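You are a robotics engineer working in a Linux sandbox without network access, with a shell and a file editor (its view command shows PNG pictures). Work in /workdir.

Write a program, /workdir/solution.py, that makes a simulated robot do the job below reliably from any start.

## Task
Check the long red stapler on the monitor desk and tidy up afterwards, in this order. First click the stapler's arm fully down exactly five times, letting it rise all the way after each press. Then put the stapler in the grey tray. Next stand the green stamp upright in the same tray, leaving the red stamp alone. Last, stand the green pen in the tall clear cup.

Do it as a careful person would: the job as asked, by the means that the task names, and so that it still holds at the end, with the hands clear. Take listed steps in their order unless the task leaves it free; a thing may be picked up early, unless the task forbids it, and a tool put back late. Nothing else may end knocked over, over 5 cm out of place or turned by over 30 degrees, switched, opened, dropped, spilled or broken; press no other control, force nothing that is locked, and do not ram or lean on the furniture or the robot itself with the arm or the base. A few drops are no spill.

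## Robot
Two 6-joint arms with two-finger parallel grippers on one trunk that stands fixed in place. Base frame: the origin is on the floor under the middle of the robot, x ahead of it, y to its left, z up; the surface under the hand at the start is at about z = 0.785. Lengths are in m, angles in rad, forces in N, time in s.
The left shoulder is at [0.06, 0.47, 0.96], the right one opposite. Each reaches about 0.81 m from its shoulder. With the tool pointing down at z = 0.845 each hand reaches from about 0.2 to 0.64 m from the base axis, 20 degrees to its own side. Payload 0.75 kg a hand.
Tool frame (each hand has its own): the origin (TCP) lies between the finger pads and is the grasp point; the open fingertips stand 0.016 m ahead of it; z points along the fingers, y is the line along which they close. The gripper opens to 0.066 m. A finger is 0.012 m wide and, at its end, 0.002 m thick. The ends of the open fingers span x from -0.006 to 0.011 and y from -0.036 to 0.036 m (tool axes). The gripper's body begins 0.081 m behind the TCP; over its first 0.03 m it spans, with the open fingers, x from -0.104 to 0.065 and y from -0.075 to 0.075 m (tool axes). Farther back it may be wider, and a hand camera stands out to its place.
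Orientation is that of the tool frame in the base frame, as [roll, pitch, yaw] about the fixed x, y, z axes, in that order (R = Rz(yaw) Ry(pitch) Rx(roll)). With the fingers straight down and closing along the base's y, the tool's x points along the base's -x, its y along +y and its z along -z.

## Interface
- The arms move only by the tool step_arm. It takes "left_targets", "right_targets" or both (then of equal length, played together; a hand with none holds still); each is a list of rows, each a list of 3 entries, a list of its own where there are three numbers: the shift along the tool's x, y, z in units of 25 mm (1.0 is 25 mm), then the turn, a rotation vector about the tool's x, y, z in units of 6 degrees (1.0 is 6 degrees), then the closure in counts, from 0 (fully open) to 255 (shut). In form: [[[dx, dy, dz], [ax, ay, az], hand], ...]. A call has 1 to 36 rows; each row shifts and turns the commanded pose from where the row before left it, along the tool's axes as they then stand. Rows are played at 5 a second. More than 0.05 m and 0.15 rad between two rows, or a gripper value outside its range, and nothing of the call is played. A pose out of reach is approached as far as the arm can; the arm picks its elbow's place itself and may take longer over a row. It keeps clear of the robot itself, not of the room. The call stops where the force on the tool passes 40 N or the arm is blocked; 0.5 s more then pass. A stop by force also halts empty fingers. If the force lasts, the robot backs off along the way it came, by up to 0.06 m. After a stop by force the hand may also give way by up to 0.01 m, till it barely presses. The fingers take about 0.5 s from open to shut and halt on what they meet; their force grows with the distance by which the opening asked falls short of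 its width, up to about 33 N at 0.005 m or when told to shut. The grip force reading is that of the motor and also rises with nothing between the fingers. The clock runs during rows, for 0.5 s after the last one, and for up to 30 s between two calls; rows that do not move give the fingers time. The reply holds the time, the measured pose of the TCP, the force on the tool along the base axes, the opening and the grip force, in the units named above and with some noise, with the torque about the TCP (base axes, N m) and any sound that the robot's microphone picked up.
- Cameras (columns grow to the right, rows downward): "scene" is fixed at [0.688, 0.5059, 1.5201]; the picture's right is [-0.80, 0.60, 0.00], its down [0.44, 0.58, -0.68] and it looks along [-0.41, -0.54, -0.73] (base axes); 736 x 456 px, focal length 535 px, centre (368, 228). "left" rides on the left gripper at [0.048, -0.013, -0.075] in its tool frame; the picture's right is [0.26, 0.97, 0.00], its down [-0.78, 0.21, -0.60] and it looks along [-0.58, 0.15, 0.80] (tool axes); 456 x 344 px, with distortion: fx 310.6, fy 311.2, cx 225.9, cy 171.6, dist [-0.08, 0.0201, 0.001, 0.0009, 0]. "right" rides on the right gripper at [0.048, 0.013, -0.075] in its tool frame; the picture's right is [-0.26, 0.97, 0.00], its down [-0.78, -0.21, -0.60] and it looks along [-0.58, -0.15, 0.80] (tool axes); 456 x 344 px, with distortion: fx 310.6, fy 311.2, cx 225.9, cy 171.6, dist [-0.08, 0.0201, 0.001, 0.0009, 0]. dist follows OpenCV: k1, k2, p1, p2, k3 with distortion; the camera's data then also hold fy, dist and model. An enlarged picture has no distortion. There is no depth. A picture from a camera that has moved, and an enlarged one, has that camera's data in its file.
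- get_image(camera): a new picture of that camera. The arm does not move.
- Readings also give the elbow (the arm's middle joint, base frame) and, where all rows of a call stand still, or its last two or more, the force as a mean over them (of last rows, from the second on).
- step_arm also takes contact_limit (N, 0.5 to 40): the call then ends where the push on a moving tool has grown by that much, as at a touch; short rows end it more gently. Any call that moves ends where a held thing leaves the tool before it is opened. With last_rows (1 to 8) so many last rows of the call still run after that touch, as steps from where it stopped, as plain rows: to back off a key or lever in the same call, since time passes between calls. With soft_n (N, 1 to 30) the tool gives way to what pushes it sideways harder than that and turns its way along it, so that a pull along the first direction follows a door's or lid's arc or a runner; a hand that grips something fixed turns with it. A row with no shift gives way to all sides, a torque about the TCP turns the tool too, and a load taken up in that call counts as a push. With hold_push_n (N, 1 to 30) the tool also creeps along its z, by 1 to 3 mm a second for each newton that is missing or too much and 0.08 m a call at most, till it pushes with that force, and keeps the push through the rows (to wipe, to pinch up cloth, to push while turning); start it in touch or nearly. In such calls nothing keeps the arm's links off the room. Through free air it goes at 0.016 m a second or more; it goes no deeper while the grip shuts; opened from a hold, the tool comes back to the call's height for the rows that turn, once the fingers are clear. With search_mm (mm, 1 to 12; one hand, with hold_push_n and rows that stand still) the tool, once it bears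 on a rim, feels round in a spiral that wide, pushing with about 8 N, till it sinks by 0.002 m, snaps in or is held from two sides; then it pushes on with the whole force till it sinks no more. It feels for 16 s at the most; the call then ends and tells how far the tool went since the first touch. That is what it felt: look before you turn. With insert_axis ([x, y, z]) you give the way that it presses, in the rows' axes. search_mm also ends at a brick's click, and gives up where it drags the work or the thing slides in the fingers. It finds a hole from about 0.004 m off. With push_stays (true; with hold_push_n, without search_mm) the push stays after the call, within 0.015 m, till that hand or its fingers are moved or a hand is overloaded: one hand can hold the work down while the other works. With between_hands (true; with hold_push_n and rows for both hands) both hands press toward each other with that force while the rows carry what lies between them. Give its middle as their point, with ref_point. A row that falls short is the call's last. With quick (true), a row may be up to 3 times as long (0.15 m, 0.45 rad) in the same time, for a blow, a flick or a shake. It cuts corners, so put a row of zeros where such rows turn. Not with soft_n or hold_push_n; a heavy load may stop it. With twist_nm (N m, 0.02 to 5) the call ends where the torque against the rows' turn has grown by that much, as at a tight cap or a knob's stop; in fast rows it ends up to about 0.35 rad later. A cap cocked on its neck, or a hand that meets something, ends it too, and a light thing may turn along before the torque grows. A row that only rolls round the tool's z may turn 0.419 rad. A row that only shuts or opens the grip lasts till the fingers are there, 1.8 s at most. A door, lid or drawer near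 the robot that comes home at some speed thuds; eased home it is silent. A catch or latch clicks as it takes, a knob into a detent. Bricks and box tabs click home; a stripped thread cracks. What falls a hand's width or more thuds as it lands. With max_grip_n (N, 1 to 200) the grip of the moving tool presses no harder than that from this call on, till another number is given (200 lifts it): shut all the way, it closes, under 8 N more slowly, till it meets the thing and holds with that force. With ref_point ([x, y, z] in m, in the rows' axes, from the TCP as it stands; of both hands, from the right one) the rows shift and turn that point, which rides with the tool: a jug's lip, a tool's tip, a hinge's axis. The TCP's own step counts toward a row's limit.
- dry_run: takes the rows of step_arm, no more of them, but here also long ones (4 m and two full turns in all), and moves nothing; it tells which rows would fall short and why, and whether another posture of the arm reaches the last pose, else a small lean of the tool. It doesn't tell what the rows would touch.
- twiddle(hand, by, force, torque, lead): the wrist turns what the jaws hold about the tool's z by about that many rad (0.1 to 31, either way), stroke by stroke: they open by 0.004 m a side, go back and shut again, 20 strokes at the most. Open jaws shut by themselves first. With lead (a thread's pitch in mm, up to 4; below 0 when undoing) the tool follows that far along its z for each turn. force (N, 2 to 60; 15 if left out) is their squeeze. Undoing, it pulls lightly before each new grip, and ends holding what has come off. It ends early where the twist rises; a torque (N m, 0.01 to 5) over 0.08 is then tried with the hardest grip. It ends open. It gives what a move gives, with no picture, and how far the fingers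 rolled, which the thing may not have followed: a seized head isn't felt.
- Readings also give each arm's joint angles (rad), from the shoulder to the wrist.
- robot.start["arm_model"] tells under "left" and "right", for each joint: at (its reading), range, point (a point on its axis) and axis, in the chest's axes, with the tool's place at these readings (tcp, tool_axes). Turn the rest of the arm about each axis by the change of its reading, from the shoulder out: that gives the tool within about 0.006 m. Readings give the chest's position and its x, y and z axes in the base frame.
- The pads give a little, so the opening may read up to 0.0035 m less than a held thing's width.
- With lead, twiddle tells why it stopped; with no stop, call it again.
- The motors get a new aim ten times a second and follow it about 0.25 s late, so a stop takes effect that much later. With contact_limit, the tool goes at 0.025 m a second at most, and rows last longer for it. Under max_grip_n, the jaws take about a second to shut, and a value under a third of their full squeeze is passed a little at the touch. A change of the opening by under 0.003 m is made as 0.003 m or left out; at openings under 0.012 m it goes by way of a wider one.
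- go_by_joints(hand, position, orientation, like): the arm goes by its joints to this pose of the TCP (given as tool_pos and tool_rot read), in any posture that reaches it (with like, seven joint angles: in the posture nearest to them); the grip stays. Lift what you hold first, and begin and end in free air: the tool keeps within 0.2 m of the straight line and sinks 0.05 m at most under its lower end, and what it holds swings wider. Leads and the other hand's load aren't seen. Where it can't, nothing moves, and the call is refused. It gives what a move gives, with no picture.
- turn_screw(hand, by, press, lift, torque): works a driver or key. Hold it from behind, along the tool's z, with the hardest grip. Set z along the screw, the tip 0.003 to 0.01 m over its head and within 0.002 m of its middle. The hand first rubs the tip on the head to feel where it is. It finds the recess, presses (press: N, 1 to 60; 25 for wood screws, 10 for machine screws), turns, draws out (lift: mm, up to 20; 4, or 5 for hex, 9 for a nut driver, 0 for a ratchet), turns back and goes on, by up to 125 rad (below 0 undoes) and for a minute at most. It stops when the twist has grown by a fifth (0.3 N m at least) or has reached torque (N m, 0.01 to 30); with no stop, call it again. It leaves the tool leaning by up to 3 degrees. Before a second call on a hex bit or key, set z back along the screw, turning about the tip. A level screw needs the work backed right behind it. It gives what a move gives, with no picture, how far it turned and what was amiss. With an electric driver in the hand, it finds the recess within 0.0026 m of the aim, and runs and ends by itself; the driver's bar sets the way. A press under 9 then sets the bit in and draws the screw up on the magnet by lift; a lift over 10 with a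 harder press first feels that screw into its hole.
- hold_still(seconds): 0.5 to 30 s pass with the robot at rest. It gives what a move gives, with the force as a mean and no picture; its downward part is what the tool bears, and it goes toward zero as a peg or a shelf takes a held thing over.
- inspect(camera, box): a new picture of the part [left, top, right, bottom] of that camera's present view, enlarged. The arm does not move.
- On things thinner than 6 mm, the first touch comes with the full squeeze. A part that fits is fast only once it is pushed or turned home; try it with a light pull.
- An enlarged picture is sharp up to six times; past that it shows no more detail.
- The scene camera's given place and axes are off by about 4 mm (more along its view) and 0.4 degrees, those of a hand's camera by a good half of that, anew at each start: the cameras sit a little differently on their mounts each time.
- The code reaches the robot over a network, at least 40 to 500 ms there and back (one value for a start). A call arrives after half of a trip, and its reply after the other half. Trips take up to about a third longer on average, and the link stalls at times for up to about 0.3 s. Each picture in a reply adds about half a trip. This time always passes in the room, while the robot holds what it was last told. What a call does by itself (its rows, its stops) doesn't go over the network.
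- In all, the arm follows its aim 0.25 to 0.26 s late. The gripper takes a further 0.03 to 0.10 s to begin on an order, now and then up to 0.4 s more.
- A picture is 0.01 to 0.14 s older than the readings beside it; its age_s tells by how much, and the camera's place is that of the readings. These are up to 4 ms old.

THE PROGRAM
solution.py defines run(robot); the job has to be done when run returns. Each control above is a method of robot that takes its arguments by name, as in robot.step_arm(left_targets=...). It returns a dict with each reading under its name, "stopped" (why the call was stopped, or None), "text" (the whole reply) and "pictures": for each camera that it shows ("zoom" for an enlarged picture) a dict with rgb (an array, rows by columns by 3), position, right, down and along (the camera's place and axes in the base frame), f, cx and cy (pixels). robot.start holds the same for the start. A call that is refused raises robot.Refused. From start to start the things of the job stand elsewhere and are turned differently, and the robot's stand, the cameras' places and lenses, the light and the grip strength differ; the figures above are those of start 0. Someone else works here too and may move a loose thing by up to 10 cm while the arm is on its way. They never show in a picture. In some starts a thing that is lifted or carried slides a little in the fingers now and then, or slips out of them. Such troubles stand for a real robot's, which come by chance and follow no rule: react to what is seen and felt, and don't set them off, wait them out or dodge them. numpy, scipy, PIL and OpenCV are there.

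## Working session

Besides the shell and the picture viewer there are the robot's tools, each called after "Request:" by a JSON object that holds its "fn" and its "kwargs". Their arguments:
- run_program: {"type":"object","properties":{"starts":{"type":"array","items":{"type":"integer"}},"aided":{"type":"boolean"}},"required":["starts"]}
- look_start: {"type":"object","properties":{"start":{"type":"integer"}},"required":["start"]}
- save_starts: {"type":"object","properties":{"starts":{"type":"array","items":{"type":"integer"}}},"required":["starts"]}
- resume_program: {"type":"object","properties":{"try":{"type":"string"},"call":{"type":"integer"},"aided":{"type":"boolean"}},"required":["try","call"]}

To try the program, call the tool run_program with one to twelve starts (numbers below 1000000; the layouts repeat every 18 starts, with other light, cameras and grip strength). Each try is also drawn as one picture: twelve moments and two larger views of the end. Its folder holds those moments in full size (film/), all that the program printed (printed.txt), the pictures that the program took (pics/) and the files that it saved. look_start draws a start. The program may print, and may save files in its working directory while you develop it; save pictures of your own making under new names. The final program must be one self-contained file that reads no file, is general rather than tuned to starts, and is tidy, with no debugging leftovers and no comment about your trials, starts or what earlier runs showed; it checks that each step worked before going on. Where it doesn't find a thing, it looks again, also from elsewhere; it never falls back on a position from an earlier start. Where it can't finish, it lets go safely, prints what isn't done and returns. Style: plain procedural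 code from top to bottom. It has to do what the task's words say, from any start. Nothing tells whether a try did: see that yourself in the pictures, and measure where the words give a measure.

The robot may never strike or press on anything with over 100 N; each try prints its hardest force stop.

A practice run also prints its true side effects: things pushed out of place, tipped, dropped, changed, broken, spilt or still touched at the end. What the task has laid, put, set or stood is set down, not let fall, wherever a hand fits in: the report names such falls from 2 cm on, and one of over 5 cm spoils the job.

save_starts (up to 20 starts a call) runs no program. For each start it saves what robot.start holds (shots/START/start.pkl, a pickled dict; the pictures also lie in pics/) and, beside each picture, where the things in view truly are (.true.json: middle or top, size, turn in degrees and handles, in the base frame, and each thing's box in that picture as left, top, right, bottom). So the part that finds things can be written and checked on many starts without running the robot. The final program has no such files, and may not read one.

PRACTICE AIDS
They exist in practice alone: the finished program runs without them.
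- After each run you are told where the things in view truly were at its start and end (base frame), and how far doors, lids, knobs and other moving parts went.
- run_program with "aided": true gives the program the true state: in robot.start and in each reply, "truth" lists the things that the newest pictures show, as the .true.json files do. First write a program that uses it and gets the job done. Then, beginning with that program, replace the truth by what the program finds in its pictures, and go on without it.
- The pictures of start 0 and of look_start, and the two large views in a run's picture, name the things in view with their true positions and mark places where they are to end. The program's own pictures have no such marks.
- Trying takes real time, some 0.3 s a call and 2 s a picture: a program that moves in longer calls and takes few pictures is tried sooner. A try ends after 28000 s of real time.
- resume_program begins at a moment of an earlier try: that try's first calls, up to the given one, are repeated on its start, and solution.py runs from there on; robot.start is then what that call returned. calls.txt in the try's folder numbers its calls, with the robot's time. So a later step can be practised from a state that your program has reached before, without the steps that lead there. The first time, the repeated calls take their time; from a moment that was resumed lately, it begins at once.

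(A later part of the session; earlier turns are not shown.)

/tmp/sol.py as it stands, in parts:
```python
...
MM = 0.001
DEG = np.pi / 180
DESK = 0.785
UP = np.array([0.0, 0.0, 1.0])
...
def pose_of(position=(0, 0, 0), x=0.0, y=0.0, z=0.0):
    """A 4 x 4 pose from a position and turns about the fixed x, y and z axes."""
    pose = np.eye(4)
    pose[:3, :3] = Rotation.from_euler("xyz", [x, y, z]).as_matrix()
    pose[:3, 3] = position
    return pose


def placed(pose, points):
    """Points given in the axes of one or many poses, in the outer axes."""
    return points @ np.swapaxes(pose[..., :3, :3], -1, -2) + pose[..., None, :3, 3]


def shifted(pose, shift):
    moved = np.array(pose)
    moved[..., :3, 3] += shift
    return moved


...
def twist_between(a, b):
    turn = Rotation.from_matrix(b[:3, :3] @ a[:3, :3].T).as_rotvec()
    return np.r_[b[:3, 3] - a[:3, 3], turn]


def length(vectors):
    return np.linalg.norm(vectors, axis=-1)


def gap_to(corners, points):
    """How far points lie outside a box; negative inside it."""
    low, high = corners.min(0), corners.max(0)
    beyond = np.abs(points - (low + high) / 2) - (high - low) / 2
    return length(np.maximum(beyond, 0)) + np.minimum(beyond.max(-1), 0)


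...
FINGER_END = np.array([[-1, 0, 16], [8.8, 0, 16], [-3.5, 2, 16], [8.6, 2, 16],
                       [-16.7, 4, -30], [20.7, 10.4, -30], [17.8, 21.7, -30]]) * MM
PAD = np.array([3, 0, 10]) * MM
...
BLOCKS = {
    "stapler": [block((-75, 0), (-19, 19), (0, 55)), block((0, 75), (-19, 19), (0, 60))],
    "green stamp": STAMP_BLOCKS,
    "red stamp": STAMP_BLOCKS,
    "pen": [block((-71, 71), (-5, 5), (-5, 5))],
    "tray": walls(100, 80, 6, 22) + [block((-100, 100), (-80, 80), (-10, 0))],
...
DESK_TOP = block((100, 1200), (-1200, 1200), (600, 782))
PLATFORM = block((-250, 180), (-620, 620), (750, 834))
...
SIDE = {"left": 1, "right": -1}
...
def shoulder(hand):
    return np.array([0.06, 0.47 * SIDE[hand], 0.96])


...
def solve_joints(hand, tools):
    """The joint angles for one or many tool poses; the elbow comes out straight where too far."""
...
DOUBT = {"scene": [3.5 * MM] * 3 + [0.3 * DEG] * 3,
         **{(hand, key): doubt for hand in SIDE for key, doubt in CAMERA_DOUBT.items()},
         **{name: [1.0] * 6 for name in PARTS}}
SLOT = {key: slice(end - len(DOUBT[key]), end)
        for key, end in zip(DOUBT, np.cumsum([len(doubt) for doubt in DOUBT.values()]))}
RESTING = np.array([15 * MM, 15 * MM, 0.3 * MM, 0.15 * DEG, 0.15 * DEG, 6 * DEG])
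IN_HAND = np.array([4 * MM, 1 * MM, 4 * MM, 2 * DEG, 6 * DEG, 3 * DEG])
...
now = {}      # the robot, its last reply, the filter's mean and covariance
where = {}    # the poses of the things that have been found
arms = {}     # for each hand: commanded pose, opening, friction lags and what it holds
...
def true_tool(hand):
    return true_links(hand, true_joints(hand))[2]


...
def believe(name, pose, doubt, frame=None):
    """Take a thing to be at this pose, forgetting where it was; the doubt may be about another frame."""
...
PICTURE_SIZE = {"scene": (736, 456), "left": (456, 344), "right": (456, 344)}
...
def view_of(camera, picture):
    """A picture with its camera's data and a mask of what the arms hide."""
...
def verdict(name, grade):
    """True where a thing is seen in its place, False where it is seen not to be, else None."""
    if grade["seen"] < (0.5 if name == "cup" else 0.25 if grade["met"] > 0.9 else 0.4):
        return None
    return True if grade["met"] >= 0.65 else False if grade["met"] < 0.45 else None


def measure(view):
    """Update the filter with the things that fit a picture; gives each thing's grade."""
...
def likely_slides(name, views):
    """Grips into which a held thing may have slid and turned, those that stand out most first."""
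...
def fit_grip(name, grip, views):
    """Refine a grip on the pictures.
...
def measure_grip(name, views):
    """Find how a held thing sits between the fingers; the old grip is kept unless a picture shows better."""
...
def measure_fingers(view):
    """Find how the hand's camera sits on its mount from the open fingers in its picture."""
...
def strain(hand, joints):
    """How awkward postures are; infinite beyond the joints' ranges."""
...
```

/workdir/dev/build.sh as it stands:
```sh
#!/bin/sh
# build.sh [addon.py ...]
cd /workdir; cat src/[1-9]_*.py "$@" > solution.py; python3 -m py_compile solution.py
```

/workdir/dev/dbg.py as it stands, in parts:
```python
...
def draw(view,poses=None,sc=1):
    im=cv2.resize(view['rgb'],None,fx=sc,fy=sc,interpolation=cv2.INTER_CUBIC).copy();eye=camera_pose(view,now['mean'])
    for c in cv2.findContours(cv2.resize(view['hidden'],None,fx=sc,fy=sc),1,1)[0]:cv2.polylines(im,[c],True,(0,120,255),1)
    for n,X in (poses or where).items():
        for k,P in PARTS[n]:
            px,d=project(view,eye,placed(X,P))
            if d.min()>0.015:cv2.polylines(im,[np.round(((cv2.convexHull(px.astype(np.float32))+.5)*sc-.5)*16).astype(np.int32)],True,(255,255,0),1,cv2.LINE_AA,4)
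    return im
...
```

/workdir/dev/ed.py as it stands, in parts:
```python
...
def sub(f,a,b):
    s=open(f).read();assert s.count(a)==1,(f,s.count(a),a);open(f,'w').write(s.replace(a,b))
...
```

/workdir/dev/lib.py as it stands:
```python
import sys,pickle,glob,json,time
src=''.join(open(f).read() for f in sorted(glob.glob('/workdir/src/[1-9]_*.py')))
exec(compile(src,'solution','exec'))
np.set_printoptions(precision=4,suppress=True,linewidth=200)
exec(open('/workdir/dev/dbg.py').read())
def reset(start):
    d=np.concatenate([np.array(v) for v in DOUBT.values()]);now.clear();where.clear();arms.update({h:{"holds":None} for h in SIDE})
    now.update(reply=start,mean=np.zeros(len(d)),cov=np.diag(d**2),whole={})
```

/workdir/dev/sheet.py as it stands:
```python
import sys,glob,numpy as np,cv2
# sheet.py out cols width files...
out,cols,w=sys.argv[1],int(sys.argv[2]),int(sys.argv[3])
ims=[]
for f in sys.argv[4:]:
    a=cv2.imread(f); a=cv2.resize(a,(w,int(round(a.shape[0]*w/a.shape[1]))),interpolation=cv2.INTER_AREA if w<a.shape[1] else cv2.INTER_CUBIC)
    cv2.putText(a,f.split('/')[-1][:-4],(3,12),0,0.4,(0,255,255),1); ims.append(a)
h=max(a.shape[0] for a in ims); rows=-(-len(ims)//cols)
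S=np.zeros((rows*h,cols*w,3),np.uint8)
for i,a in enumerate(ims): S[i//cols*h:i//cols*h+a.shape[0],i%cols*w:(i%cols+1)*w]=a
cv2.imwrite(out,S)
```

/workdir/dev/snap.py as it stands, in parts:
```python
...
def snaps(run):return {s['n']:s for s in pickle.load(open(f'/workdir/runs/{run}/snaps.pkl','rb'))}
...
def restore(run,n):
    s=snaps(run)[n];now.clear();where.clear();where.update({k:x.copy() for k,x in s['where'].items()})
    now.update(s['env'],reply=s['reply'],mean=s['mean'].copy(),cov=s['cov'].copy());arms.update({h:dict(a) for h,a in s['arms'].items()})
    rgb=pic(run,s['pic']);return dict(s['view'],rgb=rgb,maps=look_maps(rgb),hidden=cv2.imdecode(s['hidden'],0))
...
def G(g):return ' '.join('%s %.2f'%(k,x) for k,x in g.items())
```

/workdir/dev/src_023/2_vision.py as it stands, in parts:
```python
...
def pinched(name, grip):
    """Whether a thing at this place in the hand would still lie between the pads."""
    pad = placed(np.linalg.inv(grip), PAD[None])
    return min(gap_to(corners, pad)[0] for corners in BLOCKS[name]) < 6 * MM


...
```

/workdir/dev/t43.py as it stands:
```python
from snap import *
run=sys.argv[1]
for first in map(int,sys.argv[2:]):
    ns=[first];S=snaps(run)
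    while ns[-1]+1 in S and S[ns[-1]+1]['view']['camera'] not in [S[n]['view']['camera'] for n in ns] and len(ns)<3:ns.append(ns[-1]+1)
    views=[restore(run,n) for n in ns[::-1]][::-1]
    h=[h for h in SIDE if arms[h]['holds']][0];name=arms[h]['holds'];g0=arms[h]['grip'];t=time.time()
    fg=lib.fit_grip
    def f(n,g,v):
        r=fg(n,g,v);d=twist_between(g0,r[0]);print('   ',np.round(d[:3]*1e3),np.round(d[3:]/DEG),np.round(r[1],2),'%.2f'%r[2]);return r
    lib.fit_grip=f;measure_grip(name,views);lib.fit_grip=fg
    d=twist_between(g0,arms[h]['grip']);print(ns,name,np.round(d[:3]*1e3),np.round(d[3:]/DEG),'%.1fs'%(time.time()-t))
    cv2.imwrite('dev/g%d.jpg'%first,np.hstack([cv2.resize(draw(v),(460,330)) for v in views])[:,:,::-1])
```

```bash
cd /workdir && cat > dev/t64.py <<'EOF'
import sys,glob,json,pickle,time
src=''.join(open(f).read() for f in sorted(glob.glob('src/[1-9]_*.py')))+open('dev/dbg.py').read()
exec(src)
np.set_printoptions(precision=1,suppress=True,linewidth=200)
st=pickle.load(open('shots/133/start.pkl','rb'))
doubt=np.concatenate(list(DOUBT.values()))
now.update(reply=dict(st),mean=np.zeros(len(doubt)),cov=np.diag(doubt**2),furniture=[DESK_TOP,PLATFORM])
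for h in SIDE: arms[h]={'holds':None,'grip':None}
now['whole']={c:view_of(c,st['pictures'][c]) for c in PICTURE_SIZE}
mount={h:now['whole'][h]['mount'] for h in SIDE}
def load(f):
    j=json.load(open(f[:-4]+'.json'));j['rgb']=cv2.imread(f)[:,:,::-1].copy()
    P=pose_of(j['position']);P[:3,:3]=Rotation.from_matrix(np.c_[j['right'],j['down'],j['along']]).as_matrix()
    if j['rgb'].shape[1]>600:return 'scene',j,None
    T={h:P@np.linalg.inv(mount[h]) for h in SIDE}
    h=min(SIDE,key=lambda h:abs(P[:3,0]@[0,0,0])+(0 if np.isfinite(strain(h,solve_joints(h,T[h]))) else 5)+length(T[h][:3,3]-.2*T[h][:3,2]-shoulder(h)))
    return h,j,T[h]
def setp(h,T):
    now['reply'][h+'_tool_pos']=T[:3,3];now['reply'][h+'_tool_rot']=Rotation.from_matrix(T[:3,:3]).as_euler('xyz')
F=sorted(glob.glob('runs/023_start133/pics/*_zoom.png'))
tr={'stapler':(.379,.088,269),'green stamp':(.56,.03,-90),'red stamp':(.53,.3,-90),'pen':(.36,.227,-18),'tray':(.399,-.188,27),'cup':(.447,.152,0)}
for n,(x,y,a) in tr.items(): believe(n,pose_of([x,y,DESK+.005*(n=='pen')],z=a*DEG),RESTING/4)
for h in SIDE: measure_fingers(now['whole'][h])
for f in F[:34]:
    c,j,T=load(f)
    if T is not None:setp(c,T)
    g=measure(view_of(c,j));print(f[-12:],c,{n:verdict(n,g[n]) for n in g if g[n]['seen']})
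print({h:now['mean'][SLOT[h,'zeros']]/DEG for h in SIDE})
del where['stapler']
def triple(i,w):
    L=[load(f) for f in F[i:i+3]]
    for c,j,T in L:
        if T is not None:setp(c,T)
    now['reply']['left_gripper_width']=w
    return L
pickle.dump((now['mean'],now['cov'],dict(where),mount),open('/tmp/cal133.pkl','wb'))
# grip at the grasp
c,j,T=load(F[64]);print(c,T)
L=triple(65,.046);print([c for c,_,_ in L],true_tool('left'))
arms['left'].update(holds='green stamp',grip=np.linalg.inv(true_tool('left'))@shifted(where['green stamp'],.025*UP))
for i in (65,68,71):
    L=triple(i,.046)
    believe('green stamp',true_tool('left')@arms['left']['grip'],IN_HAND,true_tool('left'))
    views=[view_of(c,j) for c,j,T in L]
    old=arms['left']['grip'];print('--',i,[c for c,_,_ in L],'tool',true_tool('left')[:3,3]*1e3)
    g,met,sc=fit_grip('green stamp',old,views);print('old',np.round(met,2).tolist(),round(sc,2),twist_between(old,g)*[1e3,1e3,1e3,57.3,57.3,57.3])
    if i>65:
      for k,s in enumerate(likely_slides('green stamp',views)[:12]):
        g,met,sc=fit_grip('green stamp',s,views)
        print(k,twist_between(old,s)*[1e3,1e3,1e3,57.3,57.3,57.3],np.round(met,2).tolist(),round(sc,2),twist_between(old,g)*[1e3,1e3,1e3,57.3,57.3,57.3],np.linalg.inv(g)[:3,:3]@PAD*1e3+np.linalg.inv(g)[:3,3]*1e3)
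        if k==0:
            for n,v in enumerate(views):cv2.imwrite('/tmp/g%d_%d_b.png'%(i,n),draw(v)[:,:,::-1])
    measure_grip('green stamp',views)
    for n,v in enumerate(views):cv2.imwrite('/tmp/g%d_%d.png'%(i,n),draw(v)[:,:,::-1])
    arms['left']['grip']=old if i>65 else arms['left']['grip']
EOF
python3 dev/t64.py
```

```text
001_zoom.png scene {'stapler': True, 'green stamp': True, 'red stamp': True, 'pen': True, 'tray': True, 'cup': True}
002_zoom.png left {'stapler': True, 'red stamp': True, 'pen': True, 'cup': True}
003_zoom.png right {'stapler': True, 'tray': True}
004_zoom.png scene {'stapler': True, 'green stamp': True, 'pen': True, 'cup': True}
005_zoom.png scene {'green stamp': True}
006_zoom.png scene {'stapler': True, 'green stamp': True, 'tray': True}
007_zoom.png scene {'stapler': True, 'pen': True, 'cup': True}
008_zoom.png scene {'red stamp': True, 'cup': None}
010_zoom.png scene {'stapler': True, 'red stamp': True, 'pen': True, 'cup': True}
015_zoom.png left {'stapler': True, 'green stamp': True, 'red stamp': True, 'pen': True, 'tray': True, 'cup': True}
018_zoom.png left {'stapler': True, 'green stamp': True, 'tray': True, 'cup': True}
021_zoom.png left {'stapler': True, 'green stamp': True, 'pen': True, 'tray': None, 'cup': True}
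023_zoom.png left {'stapler': True, 'green stamp': True, 'red stamp': True, 'pen': True, 'tray': True, 'cup': True}
026_zoom.png right {'stapler': True, 'green stamp': True, 'red stamp': True, 'tray': True, 'cup': True}
028_zoom.png right {'stapler': True, 'green stamp': True, 'tray': True, 'cup': None}
031_zoom.png right {'stapler': True, 'green stamp': True, 'red stamp': True, 'pen': True, 'tray': True, 'cup': True}
033_zoom.png right {'stapler': True, 'green stamp': True, 'red stamp': True, 'tray': True, 'cup': True}
034_zoom.png scene {'stapler': True, 'green stamp': True, 'pen': True, 'cup': True}
035_zoom.png left {'stapler': True, 'green stamp': True, 'pen': True, 'tray': None, 'cup': True}
037_zoom.png scene {'green stamp': True}
038_zoom.png left {'green stamp': True, 'cup': None}
039_zoom.png scene {'stapler': True, 'green stamp': True, 'tray': True}
040_zoom.png left {'stapler': True, 'green stamp': True, 'tray': True, 'cup': None}
041_zoom.png scene {'stapler': True, 'pen': True, 'cup': True}
042_zoom.png left {'stapler': True, 'green stamp': True, 'red stamp': True, 'pen': True, 'cup': True}
043_zoom.png scene {'red stamp': True, 'cup': None}
044_zoom.png left {'red stamp': True}
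045_zoom.png scene {'stapler': True, 'red stamp': True, 'pen': True, 'cup': True}
046_zoom.png left {'stapler': True, 'green stamp': True, 'cup': True}
047_zoom.png scene {'stapler': True, 'green stamp': True, 'pen': True, 'cup': True}
048_zoom.png scene {'stapler': True, 'green stamp': True, 'red stamp': True, 'pen': True, 'tray': True, 'cup': True}
052_zoom.png left {'stapler': True, 'green stamp': True, 'tray': True, 'cup': None}
053_zoom.png scene {'stapler': True, 'green stamp': True, 'cup': True}
057_zoom.png right {'stapler': True, 'green stamp': True, 'pen': True}
{'left': array([-0.3, -0. ,  0.3,  1.6,  1.1, -1.2]), 'right': array([ 0.7,  0.3,  0.1, -2.2, -0.9,  0.6])}
left [[-0.7 -0.   0.8  0.5]
 [-0.   1.  -0.   0. ]
 [-0.8 -0.  -0.7  0.9]
 [ 0.   0.   0.   1. ]]
['left', 'scene', 'right'] [[-0.6 -0.   0.8  0.6]
 [-0.   1.   0.   0. ]
 [-0.8  0.  -0.6  0.9]
 [ 0.   0.   0.   1. ]]
-- 65 ['left', 'scene', 'right'] tool [563.8  32.7 858.5]
old [1.0, 0.8] 2.1 [ 4.4  2.5  3.4 -0.8  0.6  0. ]
-- 68 ['left', 'scene', 'right'] tool [336.3   0.9 872.6]
old [0.3, 0.26] 0.05 [ 1.6  0.1 -1.2  0.   1.1  0.2]
0 [  3.7  -0.   30.9   0.  -24.   -0. ] [0] -1 [  3.2  -0.3  29.   -0.5 -26.3  -0.7] [-0.1 19.8 64.1]
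1 [  8.5  -0.   26.5   0.  -16.   -0. ] [0] -1 [  3.2  -0.3  28.9  -0.4 -26.2  -0.6] [-0.2 19.8 64.1]
2 [12.6  0.  21.5  0.  -8.  -0. ] [0] -1 [  3.5  -0.2  29.   -0.5 -25.9  -0.3] [-0.5 19.6 64.3]
3 [12.6  0.  29.5  0.  -8.  -0. ] [0.69, 0.77, 0.55] 1.1 [15.5  0.3 23.1  0.6 -8.5  1.3] [-0.8 12.4 70.9]
4 [  8.5  -0.   34.5   0.  -16.   -0. ] [0] -1 [  3.4  -0.5  29.   -0.4 -26.   -0.6] [-0.4 19.7 64.3]
5 [  0.5  -0.   26.5   0.  -16.   -0. ] [0] -1 [  3.4  -0.5  29.   -0.3 -26.   -0.4] [-0.5 19.7 64.3]
6 [ 4.6  0.  21.5  0.  -8.  -0. ] [0.74, 0.77, 0.55] 1.14 [ 14.9   0.8  23.6  -0.2 -10.    0.9] [-0.4 13.5 70.5]
7 [20.6  0.  21.5  0.  -8.  -0. ] [0] -1 [  3.6  -0.4  29.   -0.4 -25.7  -0.4] [-0.6 19.6 64.4]
8 [16.  0. 16.  0.  0.  0.] [0.79, 0.83, 0.5] 1.28 [ 12.4   1.1  25.6  -0.5 -14.8   1.2] [-0.7 16.1 69.4]
9 [16.  0. 24.  0.  0.  0.] [0.69, 0.56, 0.48] 0.71 [20.4 -1.6 19.7  0.6  2.5 -0.1] [-1.   4.3 73.9]
10 [  3.7  -0.   38.9   0.  -24.   -0. ] [0] -1 [  3.7  -0.7  29.   -0.3 -25.6  -0.6] [-0.5 19.6 64.5]
11 [18.6  0.  10.1 -0.   8.   0. ] [0.76, 0.76, 0.5] 1.08 [18.1  1.2 21.4 -0.6 -5.2  1.2] [-0.6 11.4 72.2]
-- 71 ['right', 'scene', 'right'] tool [343.2   2.3 872.7]
old [0.0, 0.0] -0.05 [-4.4 -0.4  4.3 -0.1 -3.9 -0.5]
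0 [  8.5  -0.   34.5   0.  -16.   -0. ] [0] -1 [ 23.1  -7.7  34.4   2.4 -14.4  -3.3] [-1.8 19.3 83.2]
1 [ 8.  0. 16.  0.  0.  0.] [0.0, 0.2, 0.0] -0.26 [ 8.  0. 16. -0. -0. -0.] [-0.   2.5 61.7]
2 [12.6  0.  29.5  0.  -8.  -0. ] [0] -1 [21.9 -6.  36.4  1.3 -7.7 -3.3] [-1.   7.2 85.4]
3 [  0.5  -0.   10.5   0.  -16.   -0. ] [0.02, 0.0] -0.17 [  0.5   0.   10.5  -0.  -16.   -0. ] [-0.2 16.3 49.8]
4 [  0.5  -0.   26.5   0.  -16.   -0. ] [0.02, 0.2, 0.0] -0.29 [  0.5   0.   26.5  -0.  -16.   -0. ] [-0.1  7.3 63. ]
5 [16.  0. 24.  0.  0.  0.] [0.2, 0.19, 0.17] -0.01 [16.  0. 24. -0. -0. -0.] [-0.   1.4 72.9]
6 [12.3 -0.  11.8 -0.  16.   0. ] [0.02, 0.17, 0.0] -0.39 [12.3  0.  11.8 -0.  16.  -0. ] [ 0.1 -9.1 62.3]
7 [  3.7  -0.   38.9   0.  -24.   -0. ] [0] -1 [  8.4 -11.3  36.1   1.5 -26.9  -4.8] [-5.2 22.9 73. ]
8 [ 12.2   0.  -41.    0.   64.    0. ] [0.0, 0.17] 0.02 [ 12.2   0.  -41.    0.   64.   -0. ] [ 0.  -4.2 56.6]
9 [  8.    0.  -45.9   0.   72.    0. ] [0.0, 0.17] 0.03 [  8.    0.  -45.9   0.   72.   -0. ] [ 0.  -5.6 54.5]
10 [ 11.1   0.  -50.2   0.   80.    0. ] [0.0, 0.17] 0.06 [ 11.1   0.  -50.2   0.   80.   -0. ] [  0.1 -11.9  58.4]
11 [-13.4   0.  -13.9  -0.    8.    0. ] [0.0, 0.0, 0.0] -0.32 [-13.4   0.  -13.9  -0.    8.   -0. ] [-0.1  8.1 27.5]
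```

```bash
cd /workdir && cat dev/snap.py; grep -l measure_grip dev/t*.py; sed -n 1,60p dev/t52.py; ls -d runs/*/ | cut -d_ -f1 | sort | uniq -c | tail -16; ls runs/*/snaps.pkl | wc -l; nproc
```

```text
from lib import *
import lib,functools,os
@functools.lru_cache(None)
def snaps(run):return {s['n']:s for s in pickle.load(open(f'/workdir/runs/{run}/snaps.pkl','rb'))}
def pf(run,i):return sorted(glob.glob(f'/workdir/runs/{run}/pics/*_zoom.png'),key=lambda f:int(f.split('/')[-1].split('_')[0]))[i-1]
def pic(run,i):return cv2.imread(pf(run,i))[:,:,::-1].copy()
def restore(run,n):
    s=snaps(run)[n];now.clear();where.clear();where.update({k:x.copy() for k,x in s['where'].items()})
    now.update(s['env'],reply=s['reply'],mean=s['mean'].copy(),cov=s['cov'].copy());arms.update({h:dict(a) for h,a in s['arms'].items()})
    rgb=pic(run,s['pic']);return dict(s['view'],rgb=rgb,maps=look_maps(rgb),hidden=cv2.imdecode(s['hidden'],0))
def whole(run,i,cam='scene'):
    j=json.load(open(pf(run,i)[:-3]+'json'));j={k:np.array(x) if isinstance(x,list) else x for k,x in j.items()};j['rgb']=pic(run,i);return view_of(cam,j)
def G(g):return ' '.join('%s %.2f'%(k,x) for k,x in g.items())
dev/t21.py
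dev/t22.py
dev/t43.py
dev/t60.py
dev/t64.py
import subprocess,sys
for run in sys.argv[1:]:
    ls=open(f'runs/{run}/log.txt').read().split('\n');see=[];out=[];mv=[]
    for l in ls:
        if ' see ' in l:see.append(l)
        elif 'TCP in thing' in l:
            c=see[-1].split()[1];r=[s for s in see if s.split()[1]==c]
            if len(r)>7:out.append(int(r[0].split()[3][1:]));mv.append(l.split('moved')[1].split('TCP')[0])
    o=subprocess.run(['python3','dev/t43.py',run]+[str(x) for x in out[:6]],capture_output=True,text=True)
    print(run,o.stderr[-200:])
    for a,b in zip([l for l in o.stdout.split('\n') if l.startswith('[')],mv):print('  ',a,' was',b)
      3 runs/009
      2 runs/010
     12 runs/011
      6 runs/012
     12 runs/013
     12 runs/014
     12 runs/015
     12 runs/016
     12 runs/017
     12 runs/018
      1 runs/019
     12 runs/020
      2 runs/021
     12 runs/022
     12 runs/023
      1 runs/024
123
2
```

```bash
cd /workdir && cat dev/lib.py dev/t60.py dev/t43.py; cat dev/ed.py; grep -h -A12 -m1 '== set_down' runs/022_start113/log.txt | cut -c1-160
```

```text
import sys,pickle,glob,json,time
src=''.join(open(f).read() for f in sorted(glob.glob('/workdir/src/[1-9]_*.py')))
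exec(compile(src,'solution','exec'))
np.set_printoptions(precision=4,suppress=True,linewidth=200)
exec(open('/workdir/dev/dbg.py').read())
def reset(start):
    d=np.concatenate([np.array(v) for v in DOUBT.values()]);now.clear();where.clear();arms.update({h:{"holds":None} for h in SIDE})
    now.update(reply=start,mean=np.zeros(len(d)),cov=np.diag(d**2),whole={})
from snap import *
import re
n=int(re.search(r'v(\d+)',open('runs/019_start89/log.txt').read().split('\n')[191]).group(1))
restore('019_start89',n)
def js(k):
    j=json.load(open(f'runs/018_start89/pics/{k}_zoom.json'));j={a:np.array(x) if isinstance(x,list) else x for a,x in j.items()};j['rgb']=cv2.imread(f'runs/018_start89/pics/{k}_zoom.png')[:,:,::-1].copy();return j
mounts={h:next(s['view']['mount'] for s in snaps('019_start89').values() if s['view']['camera']==h) for h in SIDE}
def setpose(h,j):
    P=pose_of(j['position']);P[:3,:3]=Rotation.from_matrix(np.c_[j['right'],j['down'],j['along']]).as_matrix();T=P@np.linalg.inv(mounts[h])
    now['reply']=dict(now['reply']);now['reply'][h+'_tool_pos']=T[:3,3];now['reply'][h+'_tool_rot']=Rotation.from_matrix(T[:3,:3]).as_euler('xyz')
for ks in [(202,203,204)]:
    setpose('right',js(ks[0]));setpose('left',js(ks[2]));del where['tray']
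    vs=[view_of(c,js(k)) for c,k in zip(('right','scene','left'),ks)]
    g=arms['right']['grip'];measure_grip('stapler',vs)
    X=where['stapler'];print('TCP in thing',np.linalg.inv(arms['right']['grip'])[:3,3]*1e3,'pitch',np.arcsin(X[2,0])/DEG,'lowest',(placed(X,np.concatenate(BLOCKS['stapler']))[:,2].min()-DESK)*1e3,'tcp',true_tool('right')[:3,3], [G(measure(v)['stapler']) for v in vs])
from snap import *
run=sys.argv[1]
for first in map(int,sys.argv[2:]):
    ns=[first];S=snaps(run)
    while ns[-1]+1 in S and S[ns[-1]+1]['view']['camera'] not in [S[n]['view']['camera'] for n in ns] and len(ns)<3:ns.append(ns[-1]+1)
    views=[restore(run,n) for n in ns[::-1]][::-1]
    h=[h for h in SIDE if arms[h]['holds']][0];name=arms[h]['holds'];g0=arms[h]['grip'];t=time.time()
    fg=lib.fit_grip
    def f(n,g,v):
        r=fg(n,g,v);d=twist_between(g0,r[0]);print('   ',np.round(d[:3]*1e3),np.round(d[3:]/DEG),np.round(r[1],2),'%.2f'%r[2]);return r
    lib.fit_grip=f;measure_grip(name,views);lib.fit_grip=fg
    d=twist_between(g0,arms[h]['grip']);print(ns,name,np.round(d[:3]*1e3),np.round(d[3:]/DEG),'%.1fs'%(time.time()-t))
    cv2.imwrite('dev/g%d.jpg'%first,np.hstack([cv2.resize(draw(v),(460,330)) for v in views])[:,:,::-1])
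G,V,M,J=['/workdir/src/'+x for x in('1_geometry.py','2_vision.py','3_motion.py','4_job.py')]
def sub(f,a,b):
    s=open(f).read();assert s.count(a)==1,(f,s.count(a),a);open(f,'w').write(s.replace(a,b))
def cut(f,a,b,new):
    s=open(f).read();i=s.index(a);j=s.index(b,i);open(f,'w').write(s[:i]+new+s[j:])
 161.8 c107 == set_down stapler
 161.8 c110  see v046 right f292 sta+96/42 tra?100/5 cup?90/31
 161.8 c110  see v047 scene f1669 sta+100/45 tra?68/34 pen+90/72 cup+81/100
 161.8 c110  see v048 left f660 sta+100/58 gre+100/130 tra?100/5 cup+94/100
 161.8 c110  look stapler True moved [ 1.1  0.5 -0.4] [1.1 0.4 0.4] TCP in thing [ 3.2  0.  42. ] held
 165.1 c111  travel l [ 161.8  210.5 1128.4] miss [ 1.4 -1.6  0.2] 0.4deg q [-1.2 -0.6  1.9 -0.   1.3  0. ] w66.0
 165.1 c112  see v049 scene f993 sta+100/45 gre+100/130 tra+88/100 pen+100/31 cup+89/100
 165.1 c112  look tray True moved [ 0.1  0.1 -0. ] [-0. -0.  0.] at [ 318.3 -188.   784.6] err 
 177.8 c115  travel r [ 348.7 -203.4  877.6] miss [ 0.3 -0.5 -2.4] 0.5deg q [ 0.8  0.3  1.7 -0.   1.2 -0.3] w32.4
 177.8 c116  see v050 scene f993 sta+100/57 gre+100/130 tra+82/61 pen+100/31 cup+91/100
 177.8 c116  look tray True moved [-0.5  0.2 -0. ] [-0. -0.  0.] at [ 317.8 -187.8  784.6] err 
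 177.8 c119  see v051 right f292 sta+96/42 tra?50/6
 177.8 c119  see v052 scene f1460 sta+100/68 tra+82/61
```

```bash
cd /workdir && python3 - <<'EOF'
import sys; sys.path.insert(0,'dev')
from ed import *
sub(V,'''    """Whether a thing at this place in the hand would still lie between the pads."""
    pad = placed(np.linalg.inv(grip), PAD[None])
    return min(gap_to(corners, pad)[0] for corners in BLOCKS[name]) < 6 * MM
''','''    """Whether a thing at this place in the hand would still lie between the pads or the fingertips."""
    pads = placed(np.linalg.inv(grip), np.array([PAD, FINGER_END[:2].mean(0)]))
    return min(gap_to(corners, pads).min() for corners in BLOCKS[name]) < 6 * MM
''')
EOF
python3 dev/t64.py | sed -n '/-- 68/,/-- 71/p' | head -12
cat > dev/t65.py <<'EOF'
from snap import *
import re
np.set_printoptions(precision=0,suppress=True)
new=lib.pinched
def old(name,grip):
    pad=placed(np.linalg.inv(grip),PAD[None]);return min(gap_to(c,pad)[0] for c in BLOCKS[name])<6*MM
n=0
for run in sorted(r.split('/')[1] for p in sys.argv[1:] for r in glob.glob(f'runs/{p}_*/snaps.pkl')):
    see=[];firsts=[]
    for l in open(f'runs/{run}/log.txt'):
        if ' see ' in l:see.append(l)
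        elif 'TCP in thing' in l and see:
            c=see[-1].split()[1];r=[s for s in see if s.split()[1]==c]
            if len(r)>7:firsts.append(int(r[0].split()[3][1:]))
    for first in firsts:
        ns=[first];S=snaps(run)
        while ns[-1]+1 in S and S[ns[-1]+1]['view']['camera'] not in [S[k]['view']['camera'] for k in ns] and len(ns)<3:ns.append(ns[-1]+1)
        res=[]
        for f in (old,new):
            views=[restore(run,k) for k in ns[::-1]][::-1]
            h=[h for h in SIDE if arms[h]['holds']][0];name=arms[h]['holds'];g0=arms[h]['grip']
            lib.pinched=f;t=time.time();measure_grip(name,views);res.append(twist_between(g0,arms[h]['grip'])*[1e3,1e3,1e3,57.3,57.3,57.3])
        n+=1
        if np.abs(res[0]-res[1]).max()>2:print(run,ns,name,*res,'%.1fs'%(time.time()-t),flush=True)
    snaps.cache_clear()
print(n,'checks')
EOF
(timeout 560 python3 dev/t65.py 022 020 > /tmp/a.txt 2>&1 & timeout 560 python3 dev/t65.py 017 016 015 > /tmp/b.txt 2>&1; wait); cat /tmp/a.txt /tmp/b.txt
```

```text
-- 68 ['left', 'scene', 'right'] tool [336.3   0.9 872.6]
old [0.3, 0.26] 0.05 [ 1.6  0.1 -1.2  0.   1.1  0.2]
0 [  3.7  -0.   30.9   0.  -24.   -0. ] [0] -1 [  3.2  -0.3  29.   -0.5 -26.3  -0.7] [-0.1 19.8 64.1]
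1 [  8.5  -0.   26.5   0.  -16.   -0. ] [0] -1 [  3.2  -0.3  28.9  -0.4 -26.2  -0.6] [-0.2 19.8 64.1]
2 [12.6  0.  21.5  0.  -8.  -0. ] [0] -1 [  3.5  -0.2  29.   -0.5 -25.9  -0.3] [-0.5 19.6 64.3]
3 [12.6  0.  29.5  0.  -8.  -0. ] [0.69, 0.77, 0.55] 1.1 [15.5  0.3 23.1  0.6 -8.5  1.3] [-0.8 12.4 70.9]
4 [  8.5  -0.   34.5   0.  -16.   -0. ] [0] -1 [  3.4  -0.5  29.   -0.4 -26.   -0.6] [-0.4 19.7 64.3]
5 [  0.5  -0.   26.5   0.  -16.   -0. ] [0] -1 [  3.4  -0.5  29.   -0.3 -26.   -0.4] [-0.5 19.7 64.3]
6 [ 4.6  0.  21.5  0.  -8.  -0. ] [0.74, 0.77, 0.55] 1.14 [ 14.9   0.8  23.6  -0.2 -10.    0.9] [-0.4 13.5 70.5]
7 [20.6  0.  21.5  0.  -8.  -0. ] [0] -1 [  3.6  -0.4  29.   -0.4 -25.7  -0.4] [-0.6 19.6 64.4]
8 [16.  0. 16.  0.  0.  0.] [0.79, 0.83, 0.5] 1.28 [ 12.4   1.1  25.6  -0.5 -14.8   1.2] [-0.7 16.1 69.4]
9 [16.  0. 24.  0.  0.  0.] [0.69, 0.56, 0.48] 0.71 [20.4 -1.6 19.7  0.6  2.5 -0.1] [-1.   4.3 73.9]
8 checks
015_start64 [92, 93, 94] pen [-2.  2. 22. -1. 27. -1.] [-14.   5.  25.  -1.  15.  -4.] 1.9s
34 checks
```

```bash
cd /workdir && python3 dev/sheet.py /tmp/s.png 3 440 /tmp/g68_0_b.png /tmp/g68_1_b.png /tmp/g68_2_b.png /tmp/g65_0.png /tmp/g65_1.png /tmp/g65_2.png; grep -h 'TCP in thing' runs/0{20,22}_*/log.txt | grep stamp | awk -F'TCP in thing' '{print $2}' | sort | uniq | shuf -n 12 --random-source=solution.py
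```

```text
 [-0.8 -0.2 53.7] held
 [-0.1  2.1 45.4] held
 [-3.   0.3 43.8] held
 [-0.2  1.6 45.8] held
 [ 0.5 -0.1 49.7] held
 [-6.7 -0.5 49.2] held
 [ 0.7  0.2 52.1] held
 [-0.1  2.2 52.7] held
 [ 3.9 -0.4 49.1] held
 [-2.8 -0.2 52.8] held
 [ 0.7  0.7 49.3] held
 [ 1.7  0.6 51. ] held
```

View /tmp/s.png

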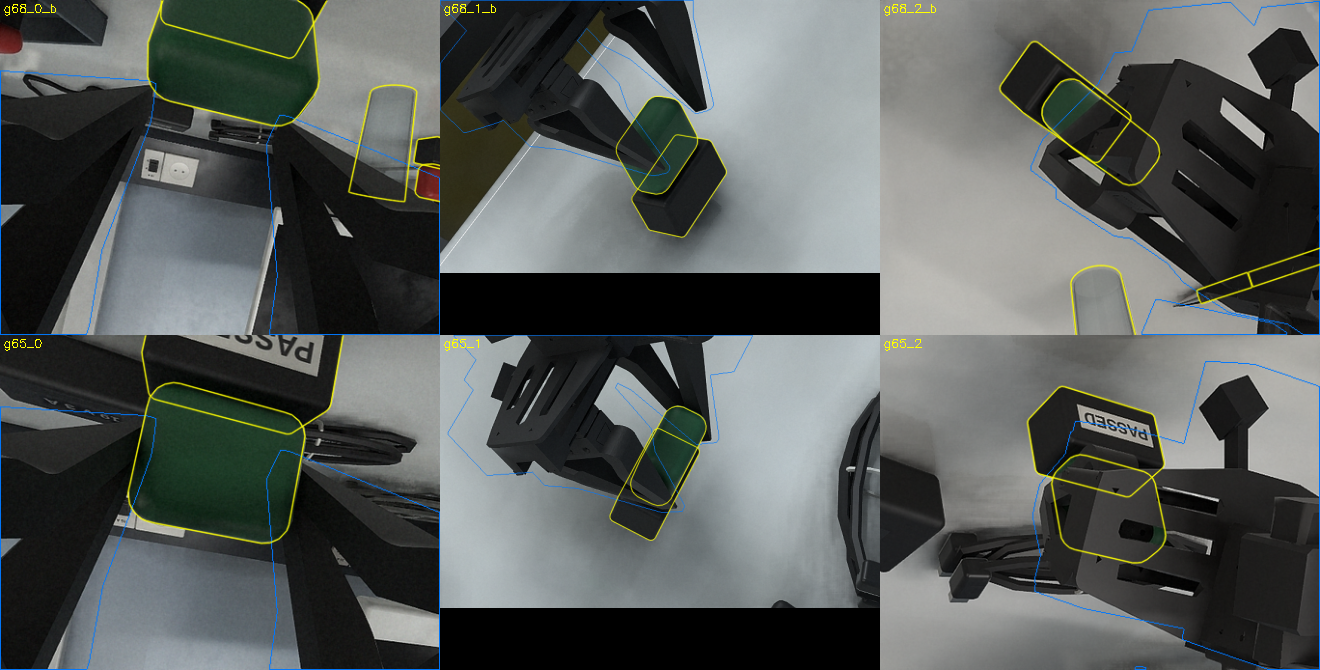

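```bash
cd /workdir && cp dev/src_023/2_vision.py src/2_vision.py && python3 - <<'EOF'
import sys; sys.path.insert(0,'dev')
from ed import *
sub(V,'''would still lie between the pads."""
    pad = placed(np.linalg.inv(grip), PAD[None])
    return min(gap_to(corners, pad)[0] for corners in BLOCKS[name]) < 6 * MM
''','''would still lie between the pads, if only at their edge."""
    pad = placed(np.linalg.inv(grip), PAD[None])
    return min(gap_to(corners, pad)[0] for corners in BLOCKS[name]) < 11 * MM
''')
EOF
python3 dev/t64.py | sed -n '/-- 68/,/-- 71/p' | head -11
(timeout 540 python3 dev/t65.py 022 020 019 014 013 > /tmp/a.txt 2>&1 & timeout 540 python3 dev/t65.py 017 016 015 012 011 > /tmp/b.txt 2>&1; wait); cat /tmp/a.txt /tmp/b.txt
```

```text
-- 68 ['left', 'scene', 'right'] tool [336.3   0.9 872.6]
old [0.3, 0.26] 0.05 [ 1.6  0.1 -1.2  0.   1.1  0.2]
0 [  3.7  -0.   30.9   0.  -24.   -0. ] [0.97, 0.92, 1.0] 2.75 [  3.2  -0.3  29.   -0.5 -26.3  -0.7] [-0.1 19.8 64.1]
1 [ -1.6   0.   26.5   0.  -32.   -0. ] [1.0, 0.9, 1.0] 2.76 [  3.2  -0.3  28.9  -0.4 -26.3  -0.6] [-0.2 19.9 63.9]
2 [  8.5  -0.   26.5   0.  -16.   -0. ] [1.0, 0.92, 1.0] 2.75 [  3.3  -0.3  28.9  -0.4 -26.1  -0.5] [-0.3 19.8 64.1]
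3 [ -1.6   0.   34.5   0.  -32.   -0. ] [1.0, 0.9, 1.0] 2.76 [  3.3  -0.3  28.8  -0.3 -26.2  -0.4] [-0.4 19.9 64. ]
4 [  3.7  -0.   22.9   0.  -24.   -0. ] [1.0, 0.9, 1.0] 2.76 [  3.3  -0.4  28.8  -0.3 -26.2  -0.4] [-0.4 19.9 64. ]
5 [12.6  0.  21.5  0.  -8.  -0. ] [0.95, 0.9, 1.0] 2.69 [  3.6  -0.1  28.9  -0.5 -25.8  -0.2] [-0.5 19.7 64.3]
6 [ -7.4   0.   37.4   0.  -40.   -0. ] [1.0, 0.9, 1.0] 2.76 [  3.4  -0.4  28.8  -0.3 -26.1  -0.3] [-0.5 19.9 64.1]
7 [12.6  0.  29.5  0.  -8.  -0. ] [0.66, 0.73, 0.55] 0.95 [15.9  0.1 22.7  0.7 -8.   1.2] [-0.8 12.3 71. ]
8 [ 16.5  -0.   26.5   0.  -16.   -0. ] [1.0, 0.92, 1.0] 2.77 [  3.4  -0.4  28.8  -0.3 -26.   -0.3] [-0.5 19.8 64.1]
23 checks
015_start64 [92, 93, 94] pen [-2.  2. 22. -1. 27. -1.] [-14.   5.  25.  -1.  15.  -4.] 4.0s
40 checks
```

```bash
cd /workdir && cat > dev/t66.py <<'EOF'
from snap import *
new=lib.pinched
def old(name,grip):
    pad=placed(np.linalg.inv(grip),PAD[None]);return min(gap_to(c,pad)[0] for c in BLOCKS[name])<6*MM
rows=[]
for f in (old,new):
    views=[restore('015_start64',k) for k in (94,93,92)][::-1]
    h=[h for h in SIDE if arms[h]['holds']][0];lib.pinched=f;measure_grip('pen',views)
    rows.append(np.hstack([cv2.resize(draw(v),(440,330)) for v in views])[:,:,::-1])
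    print(placed(np.linalg.inv(arms[h]['grip']),PAD[None])*1e3,[G(measure(v)['pen']) for v in views])
cv2.imwrite('/tmp/s.png',np.vstack(rows))
EOF
python3 dev/t66.py
```

```text
[[47.6574  1.2593  1.2404]] ['seen 0.00 met 0.00 hits 0.11 misses 0.02', 'seen 0.70 met 1.22 hits 0.86 misses 0.02', 'seen 0.34 met 0.00 hits 0.00 misses 0.34']
[[58.3635  0.3292  8.2853]] ['seen 0.00 met 0.00 hits 0.09 misses 0.02', 'seen 0.70 met 1.25 hits 1.06 misses 0.00', 'seen 0.48 met 0.00 hits 0.00 misses 0.48']
```

View /tmp/s.png

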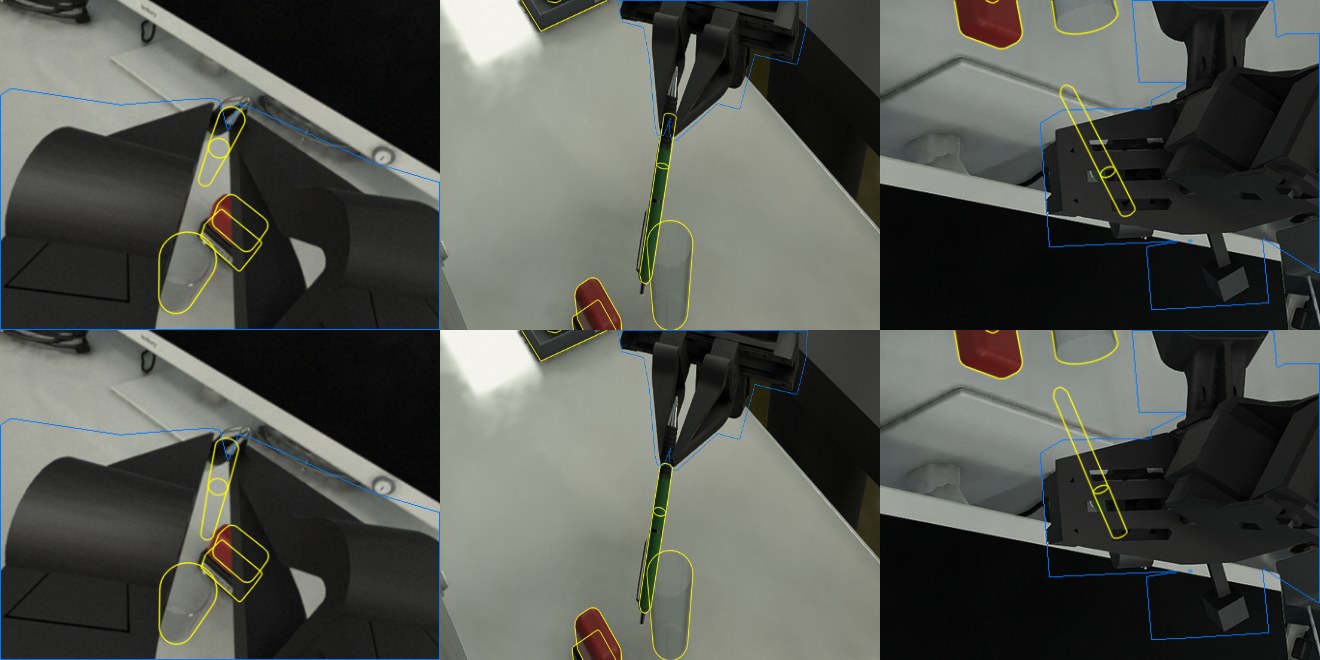

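```bash
cd /workdir && cp dev/src_023/2_vision.py src/2_vision.py && python3 - <<'EOF'
import sys; sys.path.insert(0,'dev')
from ed import *
sub(V,'''would still lie between the pads."""
    pad = placed(np.linalg.inv(grip), PAD[None])
    return min(gap_to(corners, pad)[0] for corners in BLOCKS[name]) < 6 * MM
''','''would still lie between the pads.

    The stapler and the stamp may hang on at the pads' very edge.
    """
    pad = placed(np.linalg.inv(grip), PAD[None])
    return min(gap_to(corners, pad)[0] for corners in BLOCKS[name]) < (6 if name == "pen" else 11) * MM
''')
EOF
python3 dev/t64.py | sed -n '/-- 68/,/-- 71/p' | head -4; dev/build.sh; diff solution.py dev/solution_023.py; awk 'length > 120' solution.py | wc -l; cp solution.py dev/solution_025.py
```

```text
-- 68 ['left', 'scene', 'right'] tool [336.3   0.9 872.6]
old [0.3, 0.26] 0.05 [ 1.6  0.1 -1.2  0.   1.1  0.2]
0 [  3.7  -0.   30.9   0.  -24.   -0. ] [0.97, 0.92, 1.0] 2.75 [  3.2  -0.3  29.   -0.5 -26.3  -0.7] [-0.1 19.8 64.1]
1 [ -1.6   0.   26.5   0.  -32.   -0. ] [1.0, 0.9, 1.0] 2.76 [  3.2  -0.3  28.9  -0.4 -26.3  -0.6] [-0.2 19.9 63.9]
558,561c558
<     """Whether a thing at this place in the hand would still lie between the pads.
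< 
<     The stapler and the stamp may hang on at the pads' very edge.
<     """
---
>     """Whether a thing at this place in the hand would still lie between the pads."""
563c560
<     return min(gap_to(corners, pad)[0] for corners in BLOCKS[name]) < (6 if name == "pen" else 11) * MM
---
>     return min(gap_to(corners, pad)[0] for corners in BLOCKS[name]) < 6 * MM
0
```

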